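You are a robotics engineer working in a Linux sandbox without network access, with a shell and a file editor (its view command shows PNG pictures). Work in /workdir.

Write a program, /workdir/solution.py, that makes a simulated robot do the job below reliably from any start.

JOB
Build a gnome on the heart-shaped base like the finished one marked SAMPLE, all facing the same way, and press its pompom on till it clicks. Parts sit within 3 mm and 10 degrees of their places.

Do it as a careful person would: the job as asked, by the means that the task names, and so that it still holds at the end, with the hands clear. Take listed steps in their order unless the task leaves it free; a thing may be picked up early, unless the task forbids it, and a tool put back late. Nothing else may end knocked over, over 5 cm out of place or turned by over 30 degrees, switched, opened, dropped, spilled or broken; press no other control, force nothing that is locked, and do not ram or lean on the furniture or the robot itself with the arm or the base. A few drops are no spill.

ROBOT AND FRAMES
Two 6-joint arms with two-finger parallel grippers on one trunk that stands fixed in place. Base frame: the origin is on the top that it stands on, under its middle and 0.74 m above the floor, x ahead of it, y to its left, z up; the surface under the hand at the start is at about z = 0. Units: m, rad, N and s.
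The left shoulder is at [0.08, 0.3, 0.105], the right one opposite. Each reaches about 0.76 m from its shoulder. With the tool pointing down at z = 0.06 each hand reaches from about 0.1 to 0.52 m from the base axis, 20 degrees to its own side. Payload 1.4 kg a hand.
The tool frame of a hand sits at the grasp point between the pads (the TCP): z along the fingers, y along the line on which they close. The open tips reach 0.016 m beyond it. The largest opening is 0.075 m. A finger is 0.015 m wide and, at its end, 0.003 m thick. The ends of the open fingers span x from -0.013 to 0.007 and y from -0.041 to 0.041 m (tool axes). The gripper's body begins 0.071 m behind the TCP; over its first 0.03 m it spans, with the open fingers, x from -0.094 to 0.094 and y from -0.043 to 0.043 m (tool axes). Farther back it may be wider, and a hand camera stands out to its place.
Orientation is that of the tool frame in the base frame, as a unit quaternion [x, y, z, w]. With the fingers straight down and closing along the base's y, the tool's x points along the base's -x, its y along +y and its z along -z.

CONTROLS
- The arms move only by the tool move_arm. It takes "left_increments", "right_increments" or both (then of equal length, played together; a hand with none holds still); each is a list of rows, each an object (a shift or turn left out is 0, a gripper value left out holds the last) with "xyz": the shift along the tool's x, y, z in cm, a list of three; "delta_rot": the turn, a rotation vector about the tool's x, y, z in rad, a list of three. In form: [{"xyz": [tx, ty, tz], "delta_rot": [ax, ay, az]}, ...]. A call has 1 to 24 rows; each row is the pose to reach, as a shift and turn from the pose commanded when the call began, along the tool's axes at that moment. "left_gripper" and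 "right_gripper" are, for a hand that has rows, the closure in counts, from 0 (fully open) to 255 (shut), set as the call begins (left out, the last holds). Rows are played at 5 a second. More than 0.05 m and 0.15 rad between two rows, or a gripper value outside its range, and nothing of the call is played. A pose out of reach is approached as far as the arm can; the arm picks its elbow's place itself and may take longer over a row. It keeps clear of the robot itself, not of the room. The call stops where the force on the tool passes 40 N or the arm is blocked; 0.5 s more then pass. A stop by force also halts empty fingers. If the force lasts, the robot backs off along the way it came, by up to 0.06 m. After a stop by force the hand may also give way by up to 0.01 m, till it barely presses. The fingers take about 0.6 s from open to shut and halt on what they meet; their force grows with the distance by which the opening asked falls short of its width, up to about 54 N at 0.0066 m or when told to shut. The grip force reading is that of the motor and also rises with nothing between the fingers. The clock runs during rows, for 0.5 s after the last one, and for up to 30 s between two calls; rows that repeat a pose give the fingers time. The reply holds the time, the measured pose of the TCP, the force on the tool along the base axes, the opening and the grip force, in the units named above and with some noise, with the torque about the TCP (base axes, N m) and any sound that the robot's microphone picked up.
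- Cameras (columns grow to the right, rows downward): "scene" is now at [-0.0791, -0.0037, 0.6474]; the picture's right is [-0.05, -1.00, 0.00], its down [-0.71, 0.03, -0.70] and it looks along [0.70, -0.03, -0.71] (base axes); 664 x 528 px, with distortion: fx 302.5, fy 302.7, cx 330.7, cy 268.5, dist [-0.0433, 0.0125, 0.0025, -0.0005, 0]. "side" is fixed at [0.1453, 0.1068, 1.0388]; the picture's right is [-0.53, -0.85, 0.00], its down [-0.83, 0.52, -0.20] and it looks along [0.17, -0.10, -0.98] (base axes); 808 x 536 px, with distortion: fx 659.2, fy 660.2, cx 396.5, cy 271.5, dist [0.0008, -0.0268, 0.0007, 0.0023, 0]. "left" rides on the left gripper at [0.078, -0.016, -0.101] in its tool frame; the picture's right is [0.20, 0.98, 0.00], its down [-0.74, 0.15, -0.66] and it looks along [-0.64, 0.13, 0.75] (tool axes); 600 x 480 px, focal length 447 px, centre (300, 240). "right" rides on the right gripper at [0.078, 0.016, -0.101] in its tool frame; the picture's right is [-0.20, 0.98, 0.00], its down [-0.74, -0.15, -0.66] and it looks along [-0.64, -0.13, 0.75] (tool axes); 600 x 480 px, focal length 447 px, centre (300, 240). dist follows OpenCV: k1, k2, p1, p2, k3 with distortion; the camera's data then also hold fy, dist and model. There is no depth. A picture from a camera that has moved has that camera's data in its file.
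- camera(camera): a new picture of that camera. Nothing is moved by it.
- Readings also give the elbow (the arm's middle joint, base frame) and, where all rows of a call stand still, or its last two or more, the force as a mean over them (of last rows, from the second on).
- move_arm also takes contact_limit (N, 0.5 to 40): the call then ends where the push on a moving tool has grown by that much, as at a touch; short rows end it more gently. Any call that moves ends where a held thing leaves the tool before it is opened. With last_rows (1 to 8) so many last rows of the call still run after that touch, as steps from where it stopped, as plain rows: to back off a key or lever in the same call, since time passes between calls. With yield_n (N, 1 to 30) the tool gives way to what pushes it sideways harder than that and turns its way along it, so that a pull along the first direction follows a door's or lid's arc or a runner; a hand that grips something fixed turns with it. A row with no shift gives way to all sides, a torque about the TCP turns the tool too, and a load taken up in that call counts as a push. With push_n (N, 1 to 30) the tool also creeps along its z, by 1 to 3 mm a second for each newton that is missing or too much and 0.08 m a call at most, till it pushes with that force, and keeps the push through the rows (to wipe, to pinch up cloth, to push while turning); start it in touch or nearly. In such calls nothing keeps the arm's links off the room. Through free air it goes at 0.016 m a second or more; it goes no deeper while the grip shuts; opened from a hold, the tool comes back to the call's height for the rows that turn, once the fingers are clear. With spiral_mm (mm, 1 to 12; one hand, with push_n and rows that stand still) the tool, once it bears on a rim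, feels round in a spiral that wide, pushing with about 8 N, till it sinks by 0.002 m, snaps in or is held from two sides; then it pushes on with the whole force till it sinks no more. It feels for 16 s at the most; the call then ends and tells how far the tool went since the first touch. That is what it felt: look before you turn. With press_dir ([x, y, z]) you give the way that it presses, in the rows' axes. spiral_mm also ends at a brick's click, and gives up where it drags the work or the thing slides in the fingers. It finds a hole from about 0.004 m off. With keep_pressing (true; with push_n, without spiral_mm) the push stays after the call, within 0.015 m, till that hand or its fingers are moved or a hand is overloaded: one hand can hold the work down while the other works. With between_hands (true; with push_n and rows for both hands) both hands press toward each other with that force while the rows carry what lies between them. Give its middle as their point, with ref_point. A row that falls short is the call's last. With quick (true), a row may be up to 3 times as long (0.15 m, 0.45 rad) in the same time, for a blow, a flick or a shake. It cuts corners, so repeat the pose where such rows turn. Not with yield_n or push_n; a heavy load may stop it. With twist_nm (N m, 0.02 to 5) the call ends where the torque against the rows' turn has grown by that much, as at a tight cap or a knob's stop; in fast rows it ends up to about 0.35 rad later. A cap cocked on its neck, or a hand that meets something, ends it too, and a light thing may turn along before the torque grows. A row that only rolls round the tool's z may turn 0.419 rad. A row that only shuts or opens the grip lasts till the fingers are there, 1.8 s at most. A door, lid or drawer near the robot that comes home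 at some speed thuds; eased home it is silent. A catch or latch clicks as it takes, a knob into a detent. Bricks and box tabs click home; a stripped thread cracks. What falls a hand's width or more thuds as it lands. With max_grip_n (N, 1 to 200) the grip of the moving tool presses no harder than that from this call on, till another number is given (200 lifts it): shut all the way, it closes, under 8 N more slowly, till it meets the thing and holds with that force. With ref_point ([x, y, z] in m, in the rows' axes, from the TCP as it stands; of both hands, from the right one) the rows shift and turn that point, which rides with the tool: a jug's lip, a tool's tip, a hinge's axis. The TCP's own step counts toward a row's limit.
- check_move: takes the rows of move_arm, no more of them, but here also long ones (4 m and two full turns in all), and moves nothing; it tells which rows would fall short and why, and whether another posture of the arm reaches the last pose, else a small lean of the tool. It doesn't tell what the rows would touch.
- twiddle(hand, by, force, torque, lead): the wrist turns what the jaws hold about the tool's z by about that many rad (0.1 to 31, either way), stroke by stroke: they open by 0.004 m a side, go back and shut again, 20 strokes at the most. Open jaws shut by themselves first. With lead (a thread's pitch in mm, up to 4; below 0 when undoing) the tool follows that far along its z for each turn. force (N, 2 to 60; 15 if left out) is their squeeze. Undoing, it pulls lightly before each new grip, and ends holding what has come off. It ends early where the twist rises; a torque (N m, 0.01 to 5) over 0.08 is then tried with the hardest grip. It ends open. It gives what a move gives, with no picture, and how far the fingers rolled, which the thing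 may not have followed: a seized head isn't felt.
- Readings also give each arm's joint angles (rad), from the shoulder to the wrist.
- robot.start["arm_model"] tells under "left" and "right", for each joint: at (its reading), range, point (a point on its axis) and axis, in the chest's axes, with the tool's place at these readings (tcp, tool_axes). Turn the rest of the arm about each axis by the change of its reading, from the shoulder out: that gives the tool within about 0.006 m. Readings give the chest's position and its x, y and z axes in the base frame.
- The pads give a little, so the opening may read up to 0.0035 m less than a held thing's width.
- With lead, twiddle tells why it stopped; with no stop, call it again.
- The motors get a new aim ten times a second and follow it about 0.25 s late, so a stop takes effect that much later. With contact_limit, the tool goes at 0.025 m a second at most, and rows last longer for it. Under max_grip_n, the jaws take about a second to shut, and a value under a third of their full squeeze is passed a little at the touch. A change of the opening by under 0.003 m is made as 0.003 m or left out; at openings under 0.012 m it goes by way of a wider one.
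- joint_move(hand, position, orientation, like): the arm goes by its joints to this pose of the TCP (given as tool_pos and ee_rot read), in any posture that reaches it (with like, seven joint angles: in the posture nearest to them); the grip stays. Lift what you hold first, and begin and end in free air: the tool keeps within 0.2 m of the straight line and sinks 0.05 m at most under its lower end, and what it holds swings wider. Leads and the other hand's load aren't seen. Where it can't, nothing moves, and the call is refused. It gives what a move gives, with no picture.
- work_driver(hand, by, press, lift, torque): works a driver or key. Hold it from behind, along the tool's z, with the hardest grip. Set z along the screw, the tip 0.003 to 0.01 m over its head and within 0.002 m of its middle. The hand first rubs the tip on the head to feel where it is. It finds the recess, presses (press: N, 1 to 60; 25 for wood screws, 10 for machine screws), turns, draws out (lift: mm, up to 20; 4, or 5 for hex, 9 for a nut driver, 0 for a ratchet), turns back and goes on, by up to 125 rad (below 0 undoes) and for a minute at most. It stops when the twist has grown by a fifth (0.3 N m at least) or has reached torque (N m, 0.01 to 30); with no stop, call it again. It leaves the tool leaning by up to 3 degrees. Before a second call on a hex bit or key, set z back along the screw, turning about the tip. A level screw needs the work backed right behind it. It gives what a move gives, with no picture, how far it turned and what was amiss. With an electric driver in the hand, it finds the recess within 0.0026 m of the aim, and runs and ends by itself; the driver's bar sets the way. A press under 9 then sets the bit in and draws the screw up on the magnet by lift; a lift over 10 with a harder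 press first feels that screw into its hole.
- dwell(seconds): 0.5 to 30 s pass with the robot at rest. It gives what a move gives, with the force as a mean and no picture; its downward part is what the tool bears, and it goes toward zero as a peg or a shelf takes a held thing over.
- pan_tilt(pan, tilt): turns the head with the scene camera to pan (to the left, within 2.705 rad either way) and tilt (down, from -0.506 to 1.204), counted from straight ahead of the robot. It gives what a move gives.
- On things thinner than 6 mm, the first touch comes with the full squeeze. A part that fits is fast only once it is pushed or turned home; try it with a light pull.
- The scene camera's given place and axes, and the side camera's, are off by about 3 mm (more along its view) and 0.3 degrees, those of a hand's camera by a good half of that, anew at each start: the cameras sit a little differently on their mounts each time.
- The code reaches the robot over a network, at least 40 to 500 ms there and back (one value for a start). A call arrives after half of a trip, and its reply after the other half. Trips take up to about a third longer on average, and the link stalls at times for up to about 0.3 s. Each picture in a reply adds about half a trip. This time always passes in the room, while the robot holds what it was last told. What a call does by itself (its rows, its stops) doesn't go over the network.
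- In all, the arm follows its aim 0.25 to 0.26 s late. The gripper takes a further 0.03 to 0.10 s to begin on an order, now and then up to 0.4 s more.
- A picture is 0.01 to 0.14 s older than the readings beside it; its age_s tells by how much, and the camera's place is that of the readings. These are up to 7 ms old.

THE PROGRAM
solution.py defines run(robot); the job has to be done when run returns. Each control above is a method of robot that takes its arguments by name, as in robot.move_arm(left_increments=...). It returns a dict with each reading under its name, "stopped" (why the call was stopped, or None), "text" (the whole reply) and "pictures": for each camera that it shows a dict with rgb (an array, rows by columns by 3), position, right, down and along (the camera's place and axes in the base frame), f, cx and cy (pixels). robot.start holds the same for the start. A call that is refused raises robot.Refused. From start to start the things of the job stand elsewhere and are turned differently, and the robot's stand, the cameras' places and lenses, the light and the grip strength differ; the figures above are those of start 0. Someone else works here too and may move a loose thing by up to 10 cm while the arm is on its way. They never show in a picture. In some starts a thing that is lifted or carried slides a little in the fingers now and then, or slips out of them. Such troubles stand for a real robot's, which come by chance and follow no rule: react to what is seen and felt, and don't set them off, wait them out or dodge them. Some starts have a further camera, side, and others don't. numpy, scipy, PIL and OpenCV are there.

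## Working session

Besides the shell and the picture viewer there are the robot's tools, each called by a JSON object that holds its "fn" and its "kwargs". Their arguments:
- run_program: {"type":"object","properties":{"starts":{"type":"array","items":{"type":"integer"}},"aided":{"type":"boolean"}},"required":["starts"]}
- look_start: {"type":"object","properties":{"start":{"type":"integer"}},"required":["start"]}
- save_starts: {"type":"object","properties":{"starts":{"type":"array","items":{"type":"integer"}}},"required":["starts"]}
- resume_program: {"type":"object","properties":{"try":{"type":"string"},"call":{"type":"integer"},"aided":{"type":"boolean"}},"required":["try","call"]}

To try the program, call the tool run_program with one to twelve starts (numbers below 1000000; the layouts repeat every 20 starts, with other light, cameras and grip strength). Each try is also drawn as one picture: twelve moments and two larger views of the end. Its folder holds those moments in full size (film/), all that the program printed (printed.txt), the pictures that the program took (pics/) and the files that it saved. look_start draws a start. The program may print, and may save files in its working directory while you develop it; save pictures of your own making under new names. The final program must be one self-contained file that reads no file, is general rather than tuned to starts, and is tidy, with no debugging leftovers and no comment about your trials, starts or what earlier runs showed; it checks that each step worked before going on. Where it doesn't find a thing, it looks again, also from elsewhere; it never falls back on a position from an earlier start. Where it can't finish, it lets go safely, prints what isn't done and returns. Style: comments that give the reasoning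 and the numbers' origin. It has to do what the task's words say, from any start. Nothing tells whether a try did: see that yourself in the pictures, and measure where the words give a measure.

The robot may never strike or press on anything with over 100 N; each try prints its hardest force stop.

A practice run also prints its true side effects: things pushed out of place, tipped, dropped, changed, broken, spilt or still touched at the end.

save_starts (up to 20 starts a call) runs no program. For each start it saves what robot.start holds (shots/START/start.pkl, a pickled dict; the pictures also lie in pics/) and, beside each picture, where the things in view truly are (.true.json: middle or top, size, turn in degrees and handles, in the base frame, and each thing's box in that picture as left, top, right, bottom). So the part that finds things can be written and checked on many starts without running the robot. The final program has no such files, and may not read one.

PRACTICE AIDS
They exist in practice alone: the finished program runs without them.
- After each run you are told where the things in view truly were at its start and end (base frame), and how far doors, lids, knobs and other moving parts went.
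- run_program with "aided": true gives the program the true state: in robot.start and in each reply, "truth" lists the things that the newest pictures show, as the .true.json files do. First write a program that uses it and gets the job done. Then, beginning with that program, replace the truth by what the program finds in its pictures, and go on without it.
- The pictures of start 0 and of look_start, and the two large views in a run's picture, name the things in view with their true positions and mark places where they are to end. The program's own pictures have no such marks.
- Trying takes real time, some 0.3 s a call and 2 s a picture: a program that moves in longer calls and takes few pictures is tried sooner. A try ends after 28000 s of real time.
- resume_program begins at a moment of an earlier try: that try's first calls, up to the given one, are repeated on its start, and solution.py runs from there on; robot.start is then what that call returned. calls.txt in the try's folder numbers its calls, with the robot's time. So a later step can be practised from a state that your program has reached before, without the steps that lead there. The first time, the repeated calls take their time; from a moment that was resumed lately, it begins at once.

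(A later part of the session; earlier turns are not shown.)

{"fn": "run_program", "kwargs": {"starts": [37,40,41,42,43,44,45,46,47,48], "aided": true}}

```text
start 37: the program ran to its end; ended at 965 s after 444 calls; force stops 0; side effects: none; picture: runs/045_start37/film.png
truly, at the start (base frame, m): gnome base middle [0.268, -0.095, 0.064], turned -76.0 degrees; gnome shoe block middle [0.247, 0.255, 0.023], turned -90.0 degrees; gnome body middle [0.345, 0.165, 0.043], turned -90.0 degrees; gnome beard middle [0.345, 0.255, 0.052], turned -90.0 degrees; gnome nose middle [0.105, -0.017, 0.013], turned 100.0 degrees; gnome hat middle [0.318, -0.461, 0.075], turned -106.0 degrees; heart stake middle [0.364, -0.371, 0.054], turned -106.0 degrees; pink pompom middle [0.243, -0.362, 0.04], turned -106.0 degrees; beard board middle [0.295, 0.21, 0.041], turned -90.0 degrees; sample gnome middle [0.529, -0.333, 0.121], turned -76.0 degrees; hat board middle [0.28, -0.393, 0.014], turned -106.0 degrees
truly, at the end (base frame, m): gnome base middle [0.269, -0.083, 0.064], turned -76.0 degrees; gnome shoe block middle [0.271, -0.068, 0.028], turned -76.0 degrees; gnome body middle [0.283, -0.064, 0.064], turned -73.0 degrees; gnome beard middle [0.273, -0.067, 0.074], turned -76.0 degrees; gnome nose middle [0.476, 0.06, 0.013], turned -159.0 degrees; gnome hat middle [0.318, -0.461, 0.075], turned -106.0 degrees; heart stake middle [0.364, -0.371, 0.054], turned -106.0 degrees; pink pompom middle [0.243, -0.362, 0.04], turned -106.0 degrees; hat board middle [0.28, -0.393, 0.014], turned -106.0 degrees; beard board middle [0.294, 0.21, 0.041], turned -90.0 degrees; sample gnome middle [0.529, -0.333, 0.121], turned -76.0 degrees
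104  242 TROUBLE the right arm met something
128  293 TROUBLE the right arm met something
293  569 TROUBLE no grip reaches the nose and its place
305  605 TROUBLE the right arm met something
309  613 TROUBLE the right arm met something
341  681 TROUBLE the right arm met something
344  689 TROUBLE the right arm met something
392  813 TROUBLE the right arm met something
411  868 TROUBLE the right arm met something
430  924 TROUBLE the right arm met something
430  924 == END the right arm met something

start 40: the program ran to its end; ended at 596 s after 334 calls; force stops 0; side effects: none; picture: runs/045_start40/film.png
truly, at the start (base frame, m): gnome base middle [0.349, -0.103, 0.064], turned 28.0 degrees; gnome shoe block middle [0.297, 0.305, 0.023], turned -90.0 degrees; gnome body middle [0.395, 0.215, 0.043], turned -90.0 degrees; gnome beard middle [0.395, 0.305, 0.052], turned -90.0 degrees; gnome nose middle [0.325, 0.122, 0.013], turned 130.0 degrees; gnome hat middle [0.391, -0.445, 0.075], turned -91.0 degrees; heart stake middle [0.412, -0.345, 0.054], turned -91.0 degrees; pink pompom middle [0.292, -0.369, 0.04], turned -91.0 degrees; beard board middle [0.345, 0.26, 0.041], turned -90.0 degrees; hat board middle [0.337, -0.39, 0.014], turned -91.0 degrees; sample gnome middle [0.599, -0.162, 0.121], turned -103.0 degrees
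truly, at the end (base frame, m): gnome base middle [0.348, -0.099, 0.064], turned -103.0 degrees; gnome shoe block middle [0.356, -0.087, 0.028], turned -103.0 degrees; gnome body middle [0.369, -0.09, 0.064], turned -103.0 degrees; gnome beard middle [0.359, -0.088, 0.074], turned -104.0 degrees; gnome nose middle [0.336, -0.082, 0.105], turned 86.0 degrees; gnome hat middle [0.369, -0.09, 0.15], turned -103.0 degrees; heart stake middle [0.363, -0.156, 0.058], turned -103.0 degrees; pink pompom middle [0.369, -0.09, 0.2], turned -44.0 degrees; hat board middle [0.337, -0.39, 0.014], turned -91.0 degrees; beard board middle [0.345, 0.26, 0.041], turned -90.0 degrees
334  596 == END None

start 41: the program ran to its end; ended at 581 s after 319 calls; force stops 0; side effects: none; picture: runs/045_start41/film.png
truly, at the start (base frame, m): gnome base middle [0.259, -0.074, 0.064], turned 165.0 degrees; gnome shoe block middle [0.247, 0.255, 0.023], turned -90.0 degrees; gnome body middle [0.345, 0.165, 0.043], turned -90.0 degrees; gnome beard middle [0.345, 0.255, 0.052], turned -90.0 degrees; gnome nose middle [0.24, 0.165, 0.02], turned -90.0 degrees; gnome hat middle [0.332, -0.426, 0.075], turned -89.0 degrees; heart stake middle [0.35, -0.325, 0.054], turned -89.0 degrees; pink pompom middle [0.231, -0.352, 0.04], turned -89.0 degrees; sample gnome middle [0.522, -0.329, 0.121], turned -73.0 degrees; beard board middle [0.295, 0.21, 0.041], turned -90.0 degrees; hat board middle [0.276, -0.371, 0.014], turned -89.0 degrees
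truly, at the end (base frame, m): gnome base middle [0.263, -0.076, 0.064], turned -73.0 degrees; gnome shoe block middle [0.264, -0.061, 0.028], turned -73.0 degrees; gnome body middle [0.277, -0.057, 0.064], turned -74.0 degrees; gnome beard middle [0.267, -0.061, 0.074], turned -73.0 degrees; gnome nose middle [0.244, -0.067, 0.105], turned -126.0 degrees; gnome hat middle [0.276, -0.057, 0.15], turned -73.0 degrees; heart stake middle [0.307, -0.117, 0.058], turned -73.0 degrees; pink pompom middle [0.276, -0.057, 0.2], turned -88.0 degrees; hat board middle [0.276, -0.371, 0.014], turned -89.0 degrees; beard board middle [0.295, 0.21, 0.041], turned -90.0 degrees; sample gnome middle [0.522, -0.329, 0.121], turned -73.0 degrees
319  581 == END None

start 42: the program ran to its end; ended at 557 s after 343 calls; force stops 0; side effects: none; picture: runs/045_start42/film.png
truly, at the start (base frame, m): gnome base middle [0.307, -0.056, 0.064], turned -55.0 degrees; gnome shoe block middle [0.247, 0.355, 0.023], turned -90.0 degrees; gnome body middle [0.345, 0.265, 0.043], turned -90.0 degrees; gnome beard middle [0.345, 0.355, 0.052], turned -90.0 degrees; gnome nose middle [0.488, 0.102, 0.013], turned -131.0 degrees; gnome hat middle [0.311, -0.402, 0.075], turned -100.0 degrees; heart stake middle [0.347, -0.306, 0.054], turned -100.0 degrees; pink pompom middle [0.225, -0.311, 0.04], turned -100.0 degrees; beard board middle [0.295, 0.31, 0.041], turned -90.0 degrees; hat board middle [0.266, -0.338, 0.014], turned -100.0 degrees; sample gnome middle [0.54, -0.18, 0.121], turned -80.0 degrees
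truly, at the end (base frame, m): gnome base middle [0.308, -0.054, 0.064], turned -80.0 degrees; gnome shoe block middle [0.312, -0.039, 0.028], turned -80.0 degrees; gnome body middle [0.324, -0.037, 0.064], turned -80.0 degrees; gnome beard middle [0.314, -0.039, 0.074], turned -78.0 degrees; gnome nose middle [0.291, -0.043, 0.105], turned -137.0 degrees; gnome hat middle [0.323, -0.037, 0.15], turned -80.0 degrees; heart stake middle [0.347, -0.1, 0.058], turned -79.0 degrees; pink pompom middle [0.323, -0.037, 0.2], turned -81.0 degrees; hat board middle [0.266, -0.338, 0.014], turned -100.0 degrees; beard board middle [0.295, 0.31, 0.041], turned -90.0 degrees; sample gnome middle [0.54, -0.18, 0.121], turned -80.0 degrees
 95  189 TROUBLE the right arm met something
343  557 == END None

start 43: the program ran to its end; ended at 1046 s after 552 calls; force stops 0; side effects: none; picture: runs/045_start43/film.png
truly, at the start (base frame, m): gnome base middle [0.315, -0.006, 0.064], turned -99.0 degrees; gnome shoe block middle [0.249, 0.313, 0.023], turned -92.0 degrees; gnome body middle [0.343, 0.22, 0.043], turned -92.0 degrees; gnome beard middle [0.347, 0.31, 0.052], turned -92.0 degrees; gnome nose middle [0.292, -0.146, 0.013], turned -110.0 degrees; gnome hat middle [0.342, -0.336, 0.075], turned -71.0 degrees; heart stake middle [0.328, -0.235, 0.054], turned -71.0 degrees; pink pompom middle [0.223, -0.297, 0.04], turned -71.0 degrees; beard board middle [0.295, 0.267, 0.041], turned -92.0 degrees; sample gnome middle [0.526, -0.265, 0.121], turned -74.0 degrees; hat board middle [0.273, -0.301, 0.014], turned -71.0 degrees
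truly, at the end (base frame, m): gnome base middle [0.318, -0.008, 0.064], turned -74.0 degrees; gnome shoe block middle [0.32, 0.007, 0.028], turned -74.0 degrees; gnome body middle [0.332, 0.011, 0.064], turned -74.0 degrees; gnome beard middle [0.322, 0.008, 0.074], turned -75.0 degrees; gnome nose middle [0.299, 0.002, 0.105], turned -65.0 degrees; gnome hat middle [0.332, 0.011, 0.15], turned 106.0 degrees; heart stake middle [0.358, -0.051, 0.058], turned -74.0 degrees; pink pompom middle [0.332, 0.011, 0.2], turned -44.0 degrees; beard board middle [0.294, 0.267, 0.041], turned -92.0 degrees; hat board middle [0.273, -0.301, 0.014], turned -71.0 degrees; sample gnome middle [0.526, -0.265, 0.121], turned -74.0 degrees
84  176 TROUBLE the right arm met something
349  566 !! stopped in row 6 (right hand): the held thing left the tool; the commanded pose is now the measured one 
349  566 TROUBLE the right arm was stopped: stopped in row 6 (right hand): the held thing left the tool; the commanded pose is now the measured one
375  641 TROUBLE the right arm can't reach its aim
392  672 !! stopped in row 6 (right hand): the held thing left the tool; the commanded pose is now the measured one 
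392  672 TROUBLE the right arm was stopped: stopped in row 6 (right hand): the held thing left the tool; the commanded pose is now the measured one
427  816 TROUBLE no grip reaches the hat and its place
552 1046 == END None

start 44: the program ran to its end; ended at 670 s after 373 calls; force stops 0; side effects: none; picture: runs/045_start44/film.png
truly, at the start (base frame, m): gnome base middle [0.357, -0.125, 0.064], turned 75.0 degrees; gnome shoe block middle [0.297, 0.205, 0.023], turned -90.0 degrees; gnome body middle [0.395, 0.115, 0.043], turned -90.0 degrees; gnome beard middle [0.395, 0.205, 0.052], turned -90.0 degrees; gnome nose middle [0.214, -0.118, 0.013], turned 69.0 degrees; gnome hat middle [0.343, -0.521, 0.075], turned -111.0 degrees; heart stake middle [0.397, -0.435, 0.054], turned -111.0 degrees; pink pompom middle [0.277, -0.415, 0.04], turned -111.0 degrees; beard board middle [0.345, 0.16, 0.041], turned -90.0 degrees; hat board middle [0.311, -0.45, 0.014], turned -111.0 degrees
truly, at the end (base frame, m): gnome base middle [0.362, -0.122, 0.064], turned -78.0 degrees; gnome shoe block middle [0.365, -0.107, 0.028], turned -78.0 degrees; gnome body middle [0.378, -0.105, 0.064], turned -78.0 degrees; gnome beard middle [0.368, -0.107, 0.074], turned -78.0 degrees; gnome nose middle [0.345, -0.112, 0.105], turned 52.0 degrees; gnome hat middle [0.377, -0.105, 0.15], turned -80.0 degrees; heart stake middle [0.403, -0.167, 0.058], turned -78.0 degrees; pink pompom middle [0.377, -0.105, 0.2], turned -62.0 degrees; hat board middle [0.311, -0.45, 0.014], turned -111.0 degrees; beard board middle [0.344, 0.16, 0.041], turned -90.0 degrees; sample gnome middle [0.598, -0.265, 0.121], turned -79.0 degrees
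373  670 == END None

start 45: the program ran to its end; ended at 591 s after 345 calls; force stops 0; side effects: none; picture: runs/045_start45/film.png
truly, at the start (base frame, m): gnome base middle [0.325, -0.072, 0.064], turned -139.0 degrees; gnome shoe block middle [0.297, 0.305, 0.023], turned -90.0 degrees; gnome body middle [0.395, 0.215, 0.043], turned -90.0 degrees; gnome beard middle [0.395, 0.305, 0.052], turned -90.0 degrees; gnome nose middle [0.294, 0.086, 0.013], turned -132.0 degrees; gnome hat middle [0.406, -0.358, 0.075], turned -75.0 degrees; heart stake middle [0.398, -0.258, 0.054], turned -75.0 degrees; pink pompom middle [0.29, -0.313, 0.04], turned -75.0 degrees; beard board middle [0.345, 0.26, 0.041], turned -90.0 degrees; hat board middle [0.338, -0.32, 0.014], turned -75.0 degrees; sample gnome middle [0.61, -0.22, 0.121], turned -69.0 degrees
truly, at the end (base frame, m): gnome base middle [0.33, -0.074, 0.064], turned -68.0 degrees; gnome shoe block middle [0.33, -0.058, 0.028], turned -70.0 degrees; gnome body middle [0.342, -0.054, 0.064], turned -69.0 degrees; gnome beard middle [0.333, -0.058, 0.074], turned -69.0 degrees; gnome nose middle [0.31, -0.066, 0.105], turned 156.0 degrees; gnome hat middle [0.342, -0.054, 0.15], turned -68.0 degrees; heart stake middle [0.377, -0.111, 0.058], turned -68.0 degrees; pink pompom middle [0.342, -0.054, 0.2], turned -23.0 degrees; hat board middle [0.338, -0.32, 0.014], turned -75.0 degrees; beard board middle [0.344, 0.26, 0.041], turned -90.0 degrees
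345  591 == END None

start 46: the program ran to its end; ended at 824 s after 374 calls; force stops 0; side effects: none; picture: runs/045_start46/film.png
truly, at the start (base frame, m): gnome base middle [0.31, 0.026, 0.064], turned -123.0 degrees; gnome shoe block middle [0.297, 0.405, 0.023], turned -90.0 degrees; gnome body middle [0.395, 0.315, 0.043], turned -90.0 degrees; gnome beard middle [0.395, 0.405, 0.052], turned -90.0 degrees; gnome nose middle [0.29, 0.315, 0.02], turned -90.0 degrees; gnome hat middle [0.369, -0.281, 0.075], turned -97.0 degrees; heart stake middle [0.402, -0.184, 0.054], turned -97.0 degrees; pink pompom middle [0.28, -0.193, 0.04], turned -97.0 degrees; beard board middle [0.345, 0.36, 0.041], turned -90.0 degrees; hat board middle [0.322, -0.219, 0.014], turned -97.0 degrees; sample gnome middle [0.6, -0.15, 0.121], turned -98.0 degrees
truly, at the end (base frame, m): gnome base middle [0.307, 0.026, 0.064], turned -98.0 degrees; gnome shoe block middle [0.314, 0.039, 0.028], turned -97.0 degrees; gnome body middle [0.326, 0.037, 0.064], turned -97.0 degrees; gnome beard middle [0.316, 0.039, 0.074], turned -98.0 degrees; gnome nose middle [0.293, 0.042, 0.105], turned -113.0 degrees; gnome hat middle [0.326, 0.037, 0.15], turned -8.0 degrees; heart stake middle [0.329, -0.03, 0.058], turned -98.0 degrees; pink pompom middle [0.326, 0.037, 0.2], turned -71.0 degrees; beard board middle [0.345, 0.36, 0.041], turned -90.0 degrees; hat board middle [0.322, -0.219, 0.014], turned -97.0 degrees
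ne 
 25   71 TROUBLE the left arm was stopped: stopped in row 5 (left hand): the held thing left the tool; the commanded pose is now the measured one
261  584 !! stopped in row 5 (right hand): the held thing left the tool; the commanded pose is now the measured one 
261  584 TROUBLE the right arm was stopped: stopped in row 5 (right hand): the held thing left the tool; the commanded pose is now the measured one
263  589 !! stopped in row 5 (right hand): the held thing left the tool; the commanded pose is now the measured one 
263  589 TROUBLE the right arm was stopped: stopped in row 5 (right hand): the held thing left the tool; the commanded pose is now the measured one
374  824 == END None

start 47: the program ran to its end; ended at 628 s after 341 calls; force stops 0; side effects: none; picture: runs/045_start47/film.png
truly, at the start (base frame, m): gnome base middle [0.305, -0.038, 0.064], turned -158.0 degrees; gnome shoe block middle [0.247, 0.255, 0.023], turned -90.0 degrees; gnome body middle [0.345, 0.165, 0.043], turned -90.0 degrees; gnome beard middle [0.345, 0.255, 0.052], turned -90.0 degrees; gnome nose middle [0.13, -0.036, 0.013], turned -146.0 degrees; gnome hat middle [0.342, -0.411, 0.075], turned -58.0 degrees; heart stake middle [0.306, -0.316, 0.054], turned -58.0 degrees; pink pompom middle [0.217, -0.4, 0.04], turned -58.0 degrees; hat board middle [0.266, -0.393, 0.014], turned -58.0 degrees; beard board middle [0.295, 0.21, 0.041], turned -90.0 degrees; sample gnome middle [0.557, -0.306, 0.121], turned -88.0 degrees
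truly, at the end (base frame, m): gnome base middle [0.305, -0.041, 0.064], turned -88.0 degrees; gnome shoe block middle [0.31, -0.026, 0.028], turned -86.0 degrees; gnome body middle [0.323, -0.026, 0.064], turned -88.0 degrees; gnome beard middle [0.313, -0.026, 0.074], turned -90.0 degrees; gnome nose middle [0.289, -0.026, 0.105], turned 168.0 degrees; gnome hat middle [0.322, -0.026, 0.15], turned -88.0 degrees; heart stake middle [0.337, -0.091, 0.058], turned -88.0 degrees; pink pompom middle [0.322, -0.026, 0.2], turned 46.0 degrees; hat board middle [0.266, -0.393, 0.014], turned -58.0 degrees; beard board middle [0.295, 0.21, 0.041], turned -90.0 degrees; sample gnome middle [0.557, -0.306, 0.121], turned -88.0 degrees
341  628 == END None

start 48: the program ran to its end; ended at 588 s after 316 calls; force stops 0; side effects: none; picture: runs/045_start48/film.png
truly, at the start (base frame, m): gnome base middle [0.259, -0.034, 0.064], turned 10.0 degrees; gnome shoe block middle [0.247, 0.355, 0.023], turned -90.0 degrees; gnome body middle [0.345, 0.265, 0.043], turned -90.0 degrees; gnome beard middle [0.345, 0.355, 0.052], turned -90.0 degrees; gnome nose middle [0.397, 0.088, 0.013], turned -115.0 degrees; gnome hat middle [0.343, -0.357, 0.075], turned -89.0 degrees; heart stake middle [0.361, -0.257, 0.054], turned -89.0 degrees; pink pompom middle [0.242, -0.283, 0.04], turned -89.0 degrees; beard board middle [0.295, 0.31, 0.041], turned -90.0 degrees; hat board middle [0.287, -0.303, 0.014], turned -89.0 degrees; sample gnome middle [0.553, -0.22, 0.121], turned -112.0 degrees
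truly, at the end (base frame, m): gnome base middle [0.262, -0.035, 0.064], turned -113.0 degrees; gnome shoe block middle [0.273, -0.024, 0.028], turned -113.0 degrees; gnome body middle [0.285, -0.029, 0.064], turned -113.0 degrees; gnome beard middle [0.276, -0.025, 0.074], turned -114.0 degrees; gnome nose middle [0.254, -0.015, 0.105], turned 175.0 degrees; gnome hat middle [0.285, -0.029, 0.15], turned -111.0 degrees; heart stake middle [0.27, -0.094, 0.058], turned -113.0 degrees; pink pompom middle [0.285, -0.029, 0.2], turned -67.0 degrees; beard board middle [0.295, 0.31, 0.041], turned -90.0 degrees; hat board middle [0.287, -0.303, 0.014], turned -89.0 degrees; sample gnome middle [0.553, -0.22, 0.121], turned -112.0 degrees
316  588 == END None
```

```bash
cd /workdir && ls && ls runs | tail -20 && wc -l src/*
```

```text
bak
dev
pics
runs
shots
solution.py
src
start0
v
039_start32
039_start33
039_start34
039_start35
039_start36
039_start37
039_start38
039_start39
043_start35
044_start39
045_start37
045_start40
045_start41
045_start42
045_start43
045_start44
045_start45
045_start46
045_start47
045_start48
    12 src/00_header.py
   137 src/10_geometry.py
    86 src/20_kinematics.py
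   108 src/30_solids.py
   114 src/40_models.py
   217 src/50_edges.py
   315 src/55_belief.py
   158 src/60_search.py
   101 src/65_fallen.py
   128 src/70_room.py
   219 src/75_arms.py
   280 src/80_plans.py
   171 src/82_regrip.py
   225 src/84_lookout.py
   302 src/85_builder.py
    11 src/90_run.py
  2584 total
```

```bash
cd /workdir && cp -r src bak/src045 && cat src/75_arms.py
```

```text
# ---------------------------------------------------------------- moving

# Newton metres for each radian that a joint is off its command, as the wrist's force reading shows.
STIFFNESS = np.array([80, 80, 80, 40, 10, 10])


class Trouble(Exception):
    """A step did not work. The things are looked over again before the next try."""


class Lag:
    """How far each joint stays behind its command: by its sag, and by its friction in the way it last went.

    Both grow with the lever of the weight on the joint; the numbers are fitted to the joints' readings.
    A small Kalman filter per joint follows the rest: an offset that wanders, and a factor on the friction.
    """

    FRICTION = np.array([3.7, 3, 10, 6.8, 4.7, 6.3]) * 1e-3
    FRICTION_PER_LEVER = np.array([0, 39, 0, 22, 105, 0]) * 1e-3
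    SAG_PER_LEVER = np.array([0, -9.5, -7, -45, -65, 0]) * 1e-3
    WANDER = np.array([2, 2.5, 3.5, 4, 2.5, 2.5]) * 1e-3

    def __init__(self, hand):
        self.hand, self.way, self.values = hand, np.zeros(6), np.c_[np.zeros(6), np.ones(6)]
        self.P = np.array([np.diag([wander, 0.15]) ** 2 for wander in self.WANDER])

    def friction(self, q):
        return self.FRICTION + self.FRICTION_PER_LEVER * abs(weight_levers(self.hand, q))

    def rates(self, q):
        return np.c_[np.ones(6), self.way * self.friction(q)]

    def lead(self, q):
        return self.SAG_PER_LEVER * weight_levers(self.hand, q) + (self.rates(q) * self.values).sum(1)

    def turn(self, q, step):
        """A joint that turns back has to cross its friction; the command does that at three times the pace."""
        self.way = (self.way + 3 * step / self.friction(q)).clip(-1, 1)

    def learn(self, q, miss, went):
        self.P[:, 0, 0] += self.WANDER ** 2 * min(1, 0.12 + 4 * norm(went))
        PH = np.einsum("jab,jb->ja", self.P, self.rates(q)) * (abs(self.way) > 0.9)[:, None]
        # Each move lands some 3.5 mrad off by chance.
        gain = PH / ((PH * self.rates(q)).sum(1) + 0.0035 ** 2)[:, None]
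        # A joint that has not stirred was short by more than it shows.
        miss = miss + 0.003 * self.way * (abs(went) < 0.001)
        self.values = (self.values + gain * miss.clip(-0.015, 0.015)[:, None]).clip([-0.015, 0.5], [0.015, 1.8])
        self.P = self.P - gain[:, :, None] * PH[:, None, :]


class Arms:
    """Moves the arms through joint postures, and tells the belief what they read.

    `goal` is the posture meant. `command` runs ahead of it by the lag; rows count from there.
    """

    def __init__(self, robot, belief):
        self.robot, self.belief, self.reply = robot, belief, robot.start
        self.goal, self.command = dict(belief.q), dict(belief.q)
        self.lag, self.clicked = {hand: Lag(hand) for hand in SIDE}, False

    def call(self, hand, commands, options):
        back = inv(forward(hand, self.command[hand]))
        rows = [{"xyz": (100 * row[:3, 3]).tolist(), "delta_rot": turn_of(row[:3, :3]).tolist()}
                for row in (back @ forward(hand, q) for q in commands)]
        self.reply = self.robot.move_arm(**{hand + "_increments": rows}, **options)
        self.command[hand], self.belief.opening[hand] = commands[-1], self.reply[hand + "_gripper_width"]
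        self.clicked |= any(sound in str(self.reply.get("heard")) for sound in ("snap", "click"))
        # An arm at rest creeps toward its command, by millimetres in a minute.
        self.belief.moved(OTHER[hand], [read_joints(self.reply, OTHER[hand])])
        return read_joints(self.reply, hand)

    def play(self, hand, postures, way=None, free=True, **options):
        """Go through postures and come to rest. What a `free` tool then misses by is due to the lag.

        `way` says which way each joint is to push; at 0 its friction holds it.
        """
        lag, start, commands = self.lag[hand], self.belief.q[hand], [self.command[hand]]
        for q in [*postures, postures[-1]]:
            lag.turn(q, q - self.goal[hand])
            self.goal[hand], lag.way = q, lag.way if way is None else way
            # A row may be 0.05 m and 0.15 rad long.
            step = twist_to(forward(hand, q + lag.lead(q)), forward(hand, commands[-1]))
            count = 1 + int(max(norm(step[:3]) / 0.045, norm(step[3:]) / 0.135))
            commands += list(np.linspace(commands[-1], q + lag.lead(q), count + 1)[1:])
        for first in range(1, len(commands), 24):
            q = self.call(hand, commands[first:first + 24], options)
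            if self.reply["stopped"]:
                # After a stop the robot counts from where the arm is.
                lag.way = np.zeros(6)
                self.give_up(hand, q, q, f"was stopped: {self.reply['stopped']}")
            if "out of reach" in self.reply["text"]:
                self.belief.barred.append((hand, postures[-1]))
                self.give_up(hand, q, q + lag.lead(q), "can't reach its aim")
            # Lag alone leaves the tool 12 mm and 2.5 degrees from its command at the most.
            if free and abs(twist_to(forward(hand, q), forward(hand, self.command[hand])) / sigmas(20, 5)).max() > 1:
                q = self.call(hand, commands[first - 1:first + 24][-2::-1], {})
                self.give_up(hand, q, q + lag.lead(q), "met something")
        self.belief.moved(hand, np.array(postures) + q - postures[-1])
        if free:
            lag.learn(q, self.goal[hand] - q, q - start)
            self.goal[hand] = q

    def give_up(self, hand, q, command, why):
        self.belief.moved(hand, [q])
        self.goal[hand], self.command[hand] = q, command
        raise Trouble(f"the {hand} arm {why}")

    def eased(self, hand, start, end, pace=0.04):
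        """Rows along a straight line in joint space, starting and ending slowly."""
        poses = [forward(hand, q) for q in np.linspace(start, end, 9)]
        steps = 8 * np.array([twist_to(b, a) for a, b in zip(poses, poses[1:])])
        count = 1 + int(np.pi / 2 * max(norm(steps[:, :3], 1).max() / pace, norm(steps[:, 3:], 1).max() / (2.6 * pace)))
        return [start + (end - start) * (1 - np.cos(np.pi * (k + 1) / count)) / 2 for k in range(count)]

    def travel(self, hand, goal, opening=None, wanted=0.012):
        """Go to a posture by a way that is clear of everything; False if there is none."""
        way = Room(self.belief, hand, opening).route(goal, wanted)
        if way is None:
            return False
        rows = []
        for q in way:
            rows += self.eased(hand, rows[-1] if rows else self.belief.q[hand], q)
        self.play(hand, rows, **({} if opening is None else {hand + "_gripper": self.counts(opening)}))
        return True

    def go(self, hand, q, opening=None, then=()):
        """Travel to a posture. The other arm is parked if it is in the way of that or of the postures `then`."""
        belief, other = self.belief, OTHER[hand]
        crowded = any(Room(belief, other, other_q=later).clearance([belief.q[other]])[0] < 0.015 for later in (q, *then))
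        if crowded or not self.travel(hand, q, opening):
            self.travel(other, parked(other))
            if not (self.travel(hand, q, opening) or self.travel(hand, q, opening, wanted=0.004)):
                if norm(q - parked(hand)) > 0.2:
                    belief.barred.append((hand, q))
                raise Trouble(f"the {hand} arm has no clear way")

    def is_parked(self, hand):
        return abs(self.belief.q[hand] - parked(hand)).max() < 0.05

    def park(self, hand):
        if not self.is_parked(hand):
            self.go(hand, parked(hand))

    def meet(self, holder, posture, T, opening):
        """Bring one arm to a posture, and then the other hand to a pose that is given in the first one's tool frame."""
        hand = OTHER[holder]
        self.park(hand)
        self.go(holder, posture)
        if not self.travel(hand, self.belief.joints_for(hand, self.belief.pose(holder) @ T), opening):
            self.belief.barred.append((holder, posture))
            raise Trouble(f"the {hand} hand has no clear way to the {holder} one")

    def follow(self, hand, poses, free=True):
        """Take the tool through true poses."""
        postures = [self.belief.joints_for(hand, T) for T in poses]
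        self.play(hand, [q.clip(JOINT_MIN + 0.015, JOINT_MAX - 0.015) for q in postures], free=free)

    def glide(self, hand, T, pace=0.01, free=True):
        """Take the tool in a straight line from its goal to a pose."""
        start = self.belief.tool_at(hand, self.goal[hand])
        twist = twist_to(T, start)
        count = 1 + int(max(norm(twist[:3]), 0.1 * norm(twist[3:])) / pace)
        self.follow(hand, [nudged(start, twist * (k + 1) / count) for k in range(count)], free)

    def shift(self, hand, way, pace=0.01):
        self.glide(hand, shifted(self.belief.tool_at(hand, self.goal[hand]), way), pace)

    def rise(self, hand, height, pace=0.01):
        self.shift(hand, height * UP, pace)

    def nudge(self, hand, step, free=True):
        """Turn some joints a little. The others are left to their friction, which holds them dead still."""
        count = 1 + int(abs(step).max() / 0.008)
        self.play(hand, [self.belief.q[hand] + step * (k + 1) / count for k in range(count)], np.sign(step), free)

    def settle(self, hand, frame, target, gauge, tries=10):
        """Bring the tool, or the part that it holds, so near a pose that `gauge` times its miss is within 1.

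        Each joint that turns lands a few mrad off, so only those turn that are needed and scatter least.
        """
        belief, friction = self.belief, self.lag[hand].friction(self.belief.q[hand])
        # The more friction a joint has, the farther it jumps when it breaks loose.
        scatter = friction / friction.mean()
        for attempt in range(tries + 1):
            miss = gauge @ twist_to(target, belief.pose(frame))
            if abs(miss).max() < 1 or attempt == tries:
                return abs(miss).max() < 1
            rates, options = gauge @ belief.joint_effects(hand, frame), []
            for chosen in product((0, 1), repeat=6):
                step = np.linalg.lstsq(rates * chosen, miss, rcond=1e-9)[0] * chosen
                if abs(miss - rates @ step).max() < 0.75 and abs(step).max() < 0.2:
                    options.append((norm(rates * chosen * scatter) + 30 * norm(step), chosen, step))
            if not options:
                return False
            self.nudge(hand, min(options)[2])

    def bear(self, hand, frame, start, force):
        """Push down from the posture `start`, through the origin of a held part, with a force in newtons.

        A soft joint gives way by its torque over its stiffness. Commanding just that keeps the push upright.
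        """
        torques = -force * self.belief.joint_effects(hand, frame)[2]
        rows = np.linspace(self.goal[hand], start + torques / STIFFNESS, 4)[1:]
        self.play(hand, rows, np.clip(torques / 0.3, -1, 1), free=False)

    @staticmethod
    def counts(opening):
        return int(np.clip(round(255 * (1 - opening / FULL_OPENING)), 0, 255))

    def open(self, hand, opening):
        self.play(hand, [self.belief.q[hand]] * 3, np.zeros(6), False, **{hand + "_gripper": self.counts(opening)})

    def shut(self, hand, force):
        """Shut the jaws, which takes them up to 2 s, and give the width between them."""
        self.play(hand, [self.belief.q[hand]] * 8, np.zeros(6), False, max_grip_n=force, **{hand + "_gripper": 255})
        return self.belief.opening[hand]
```

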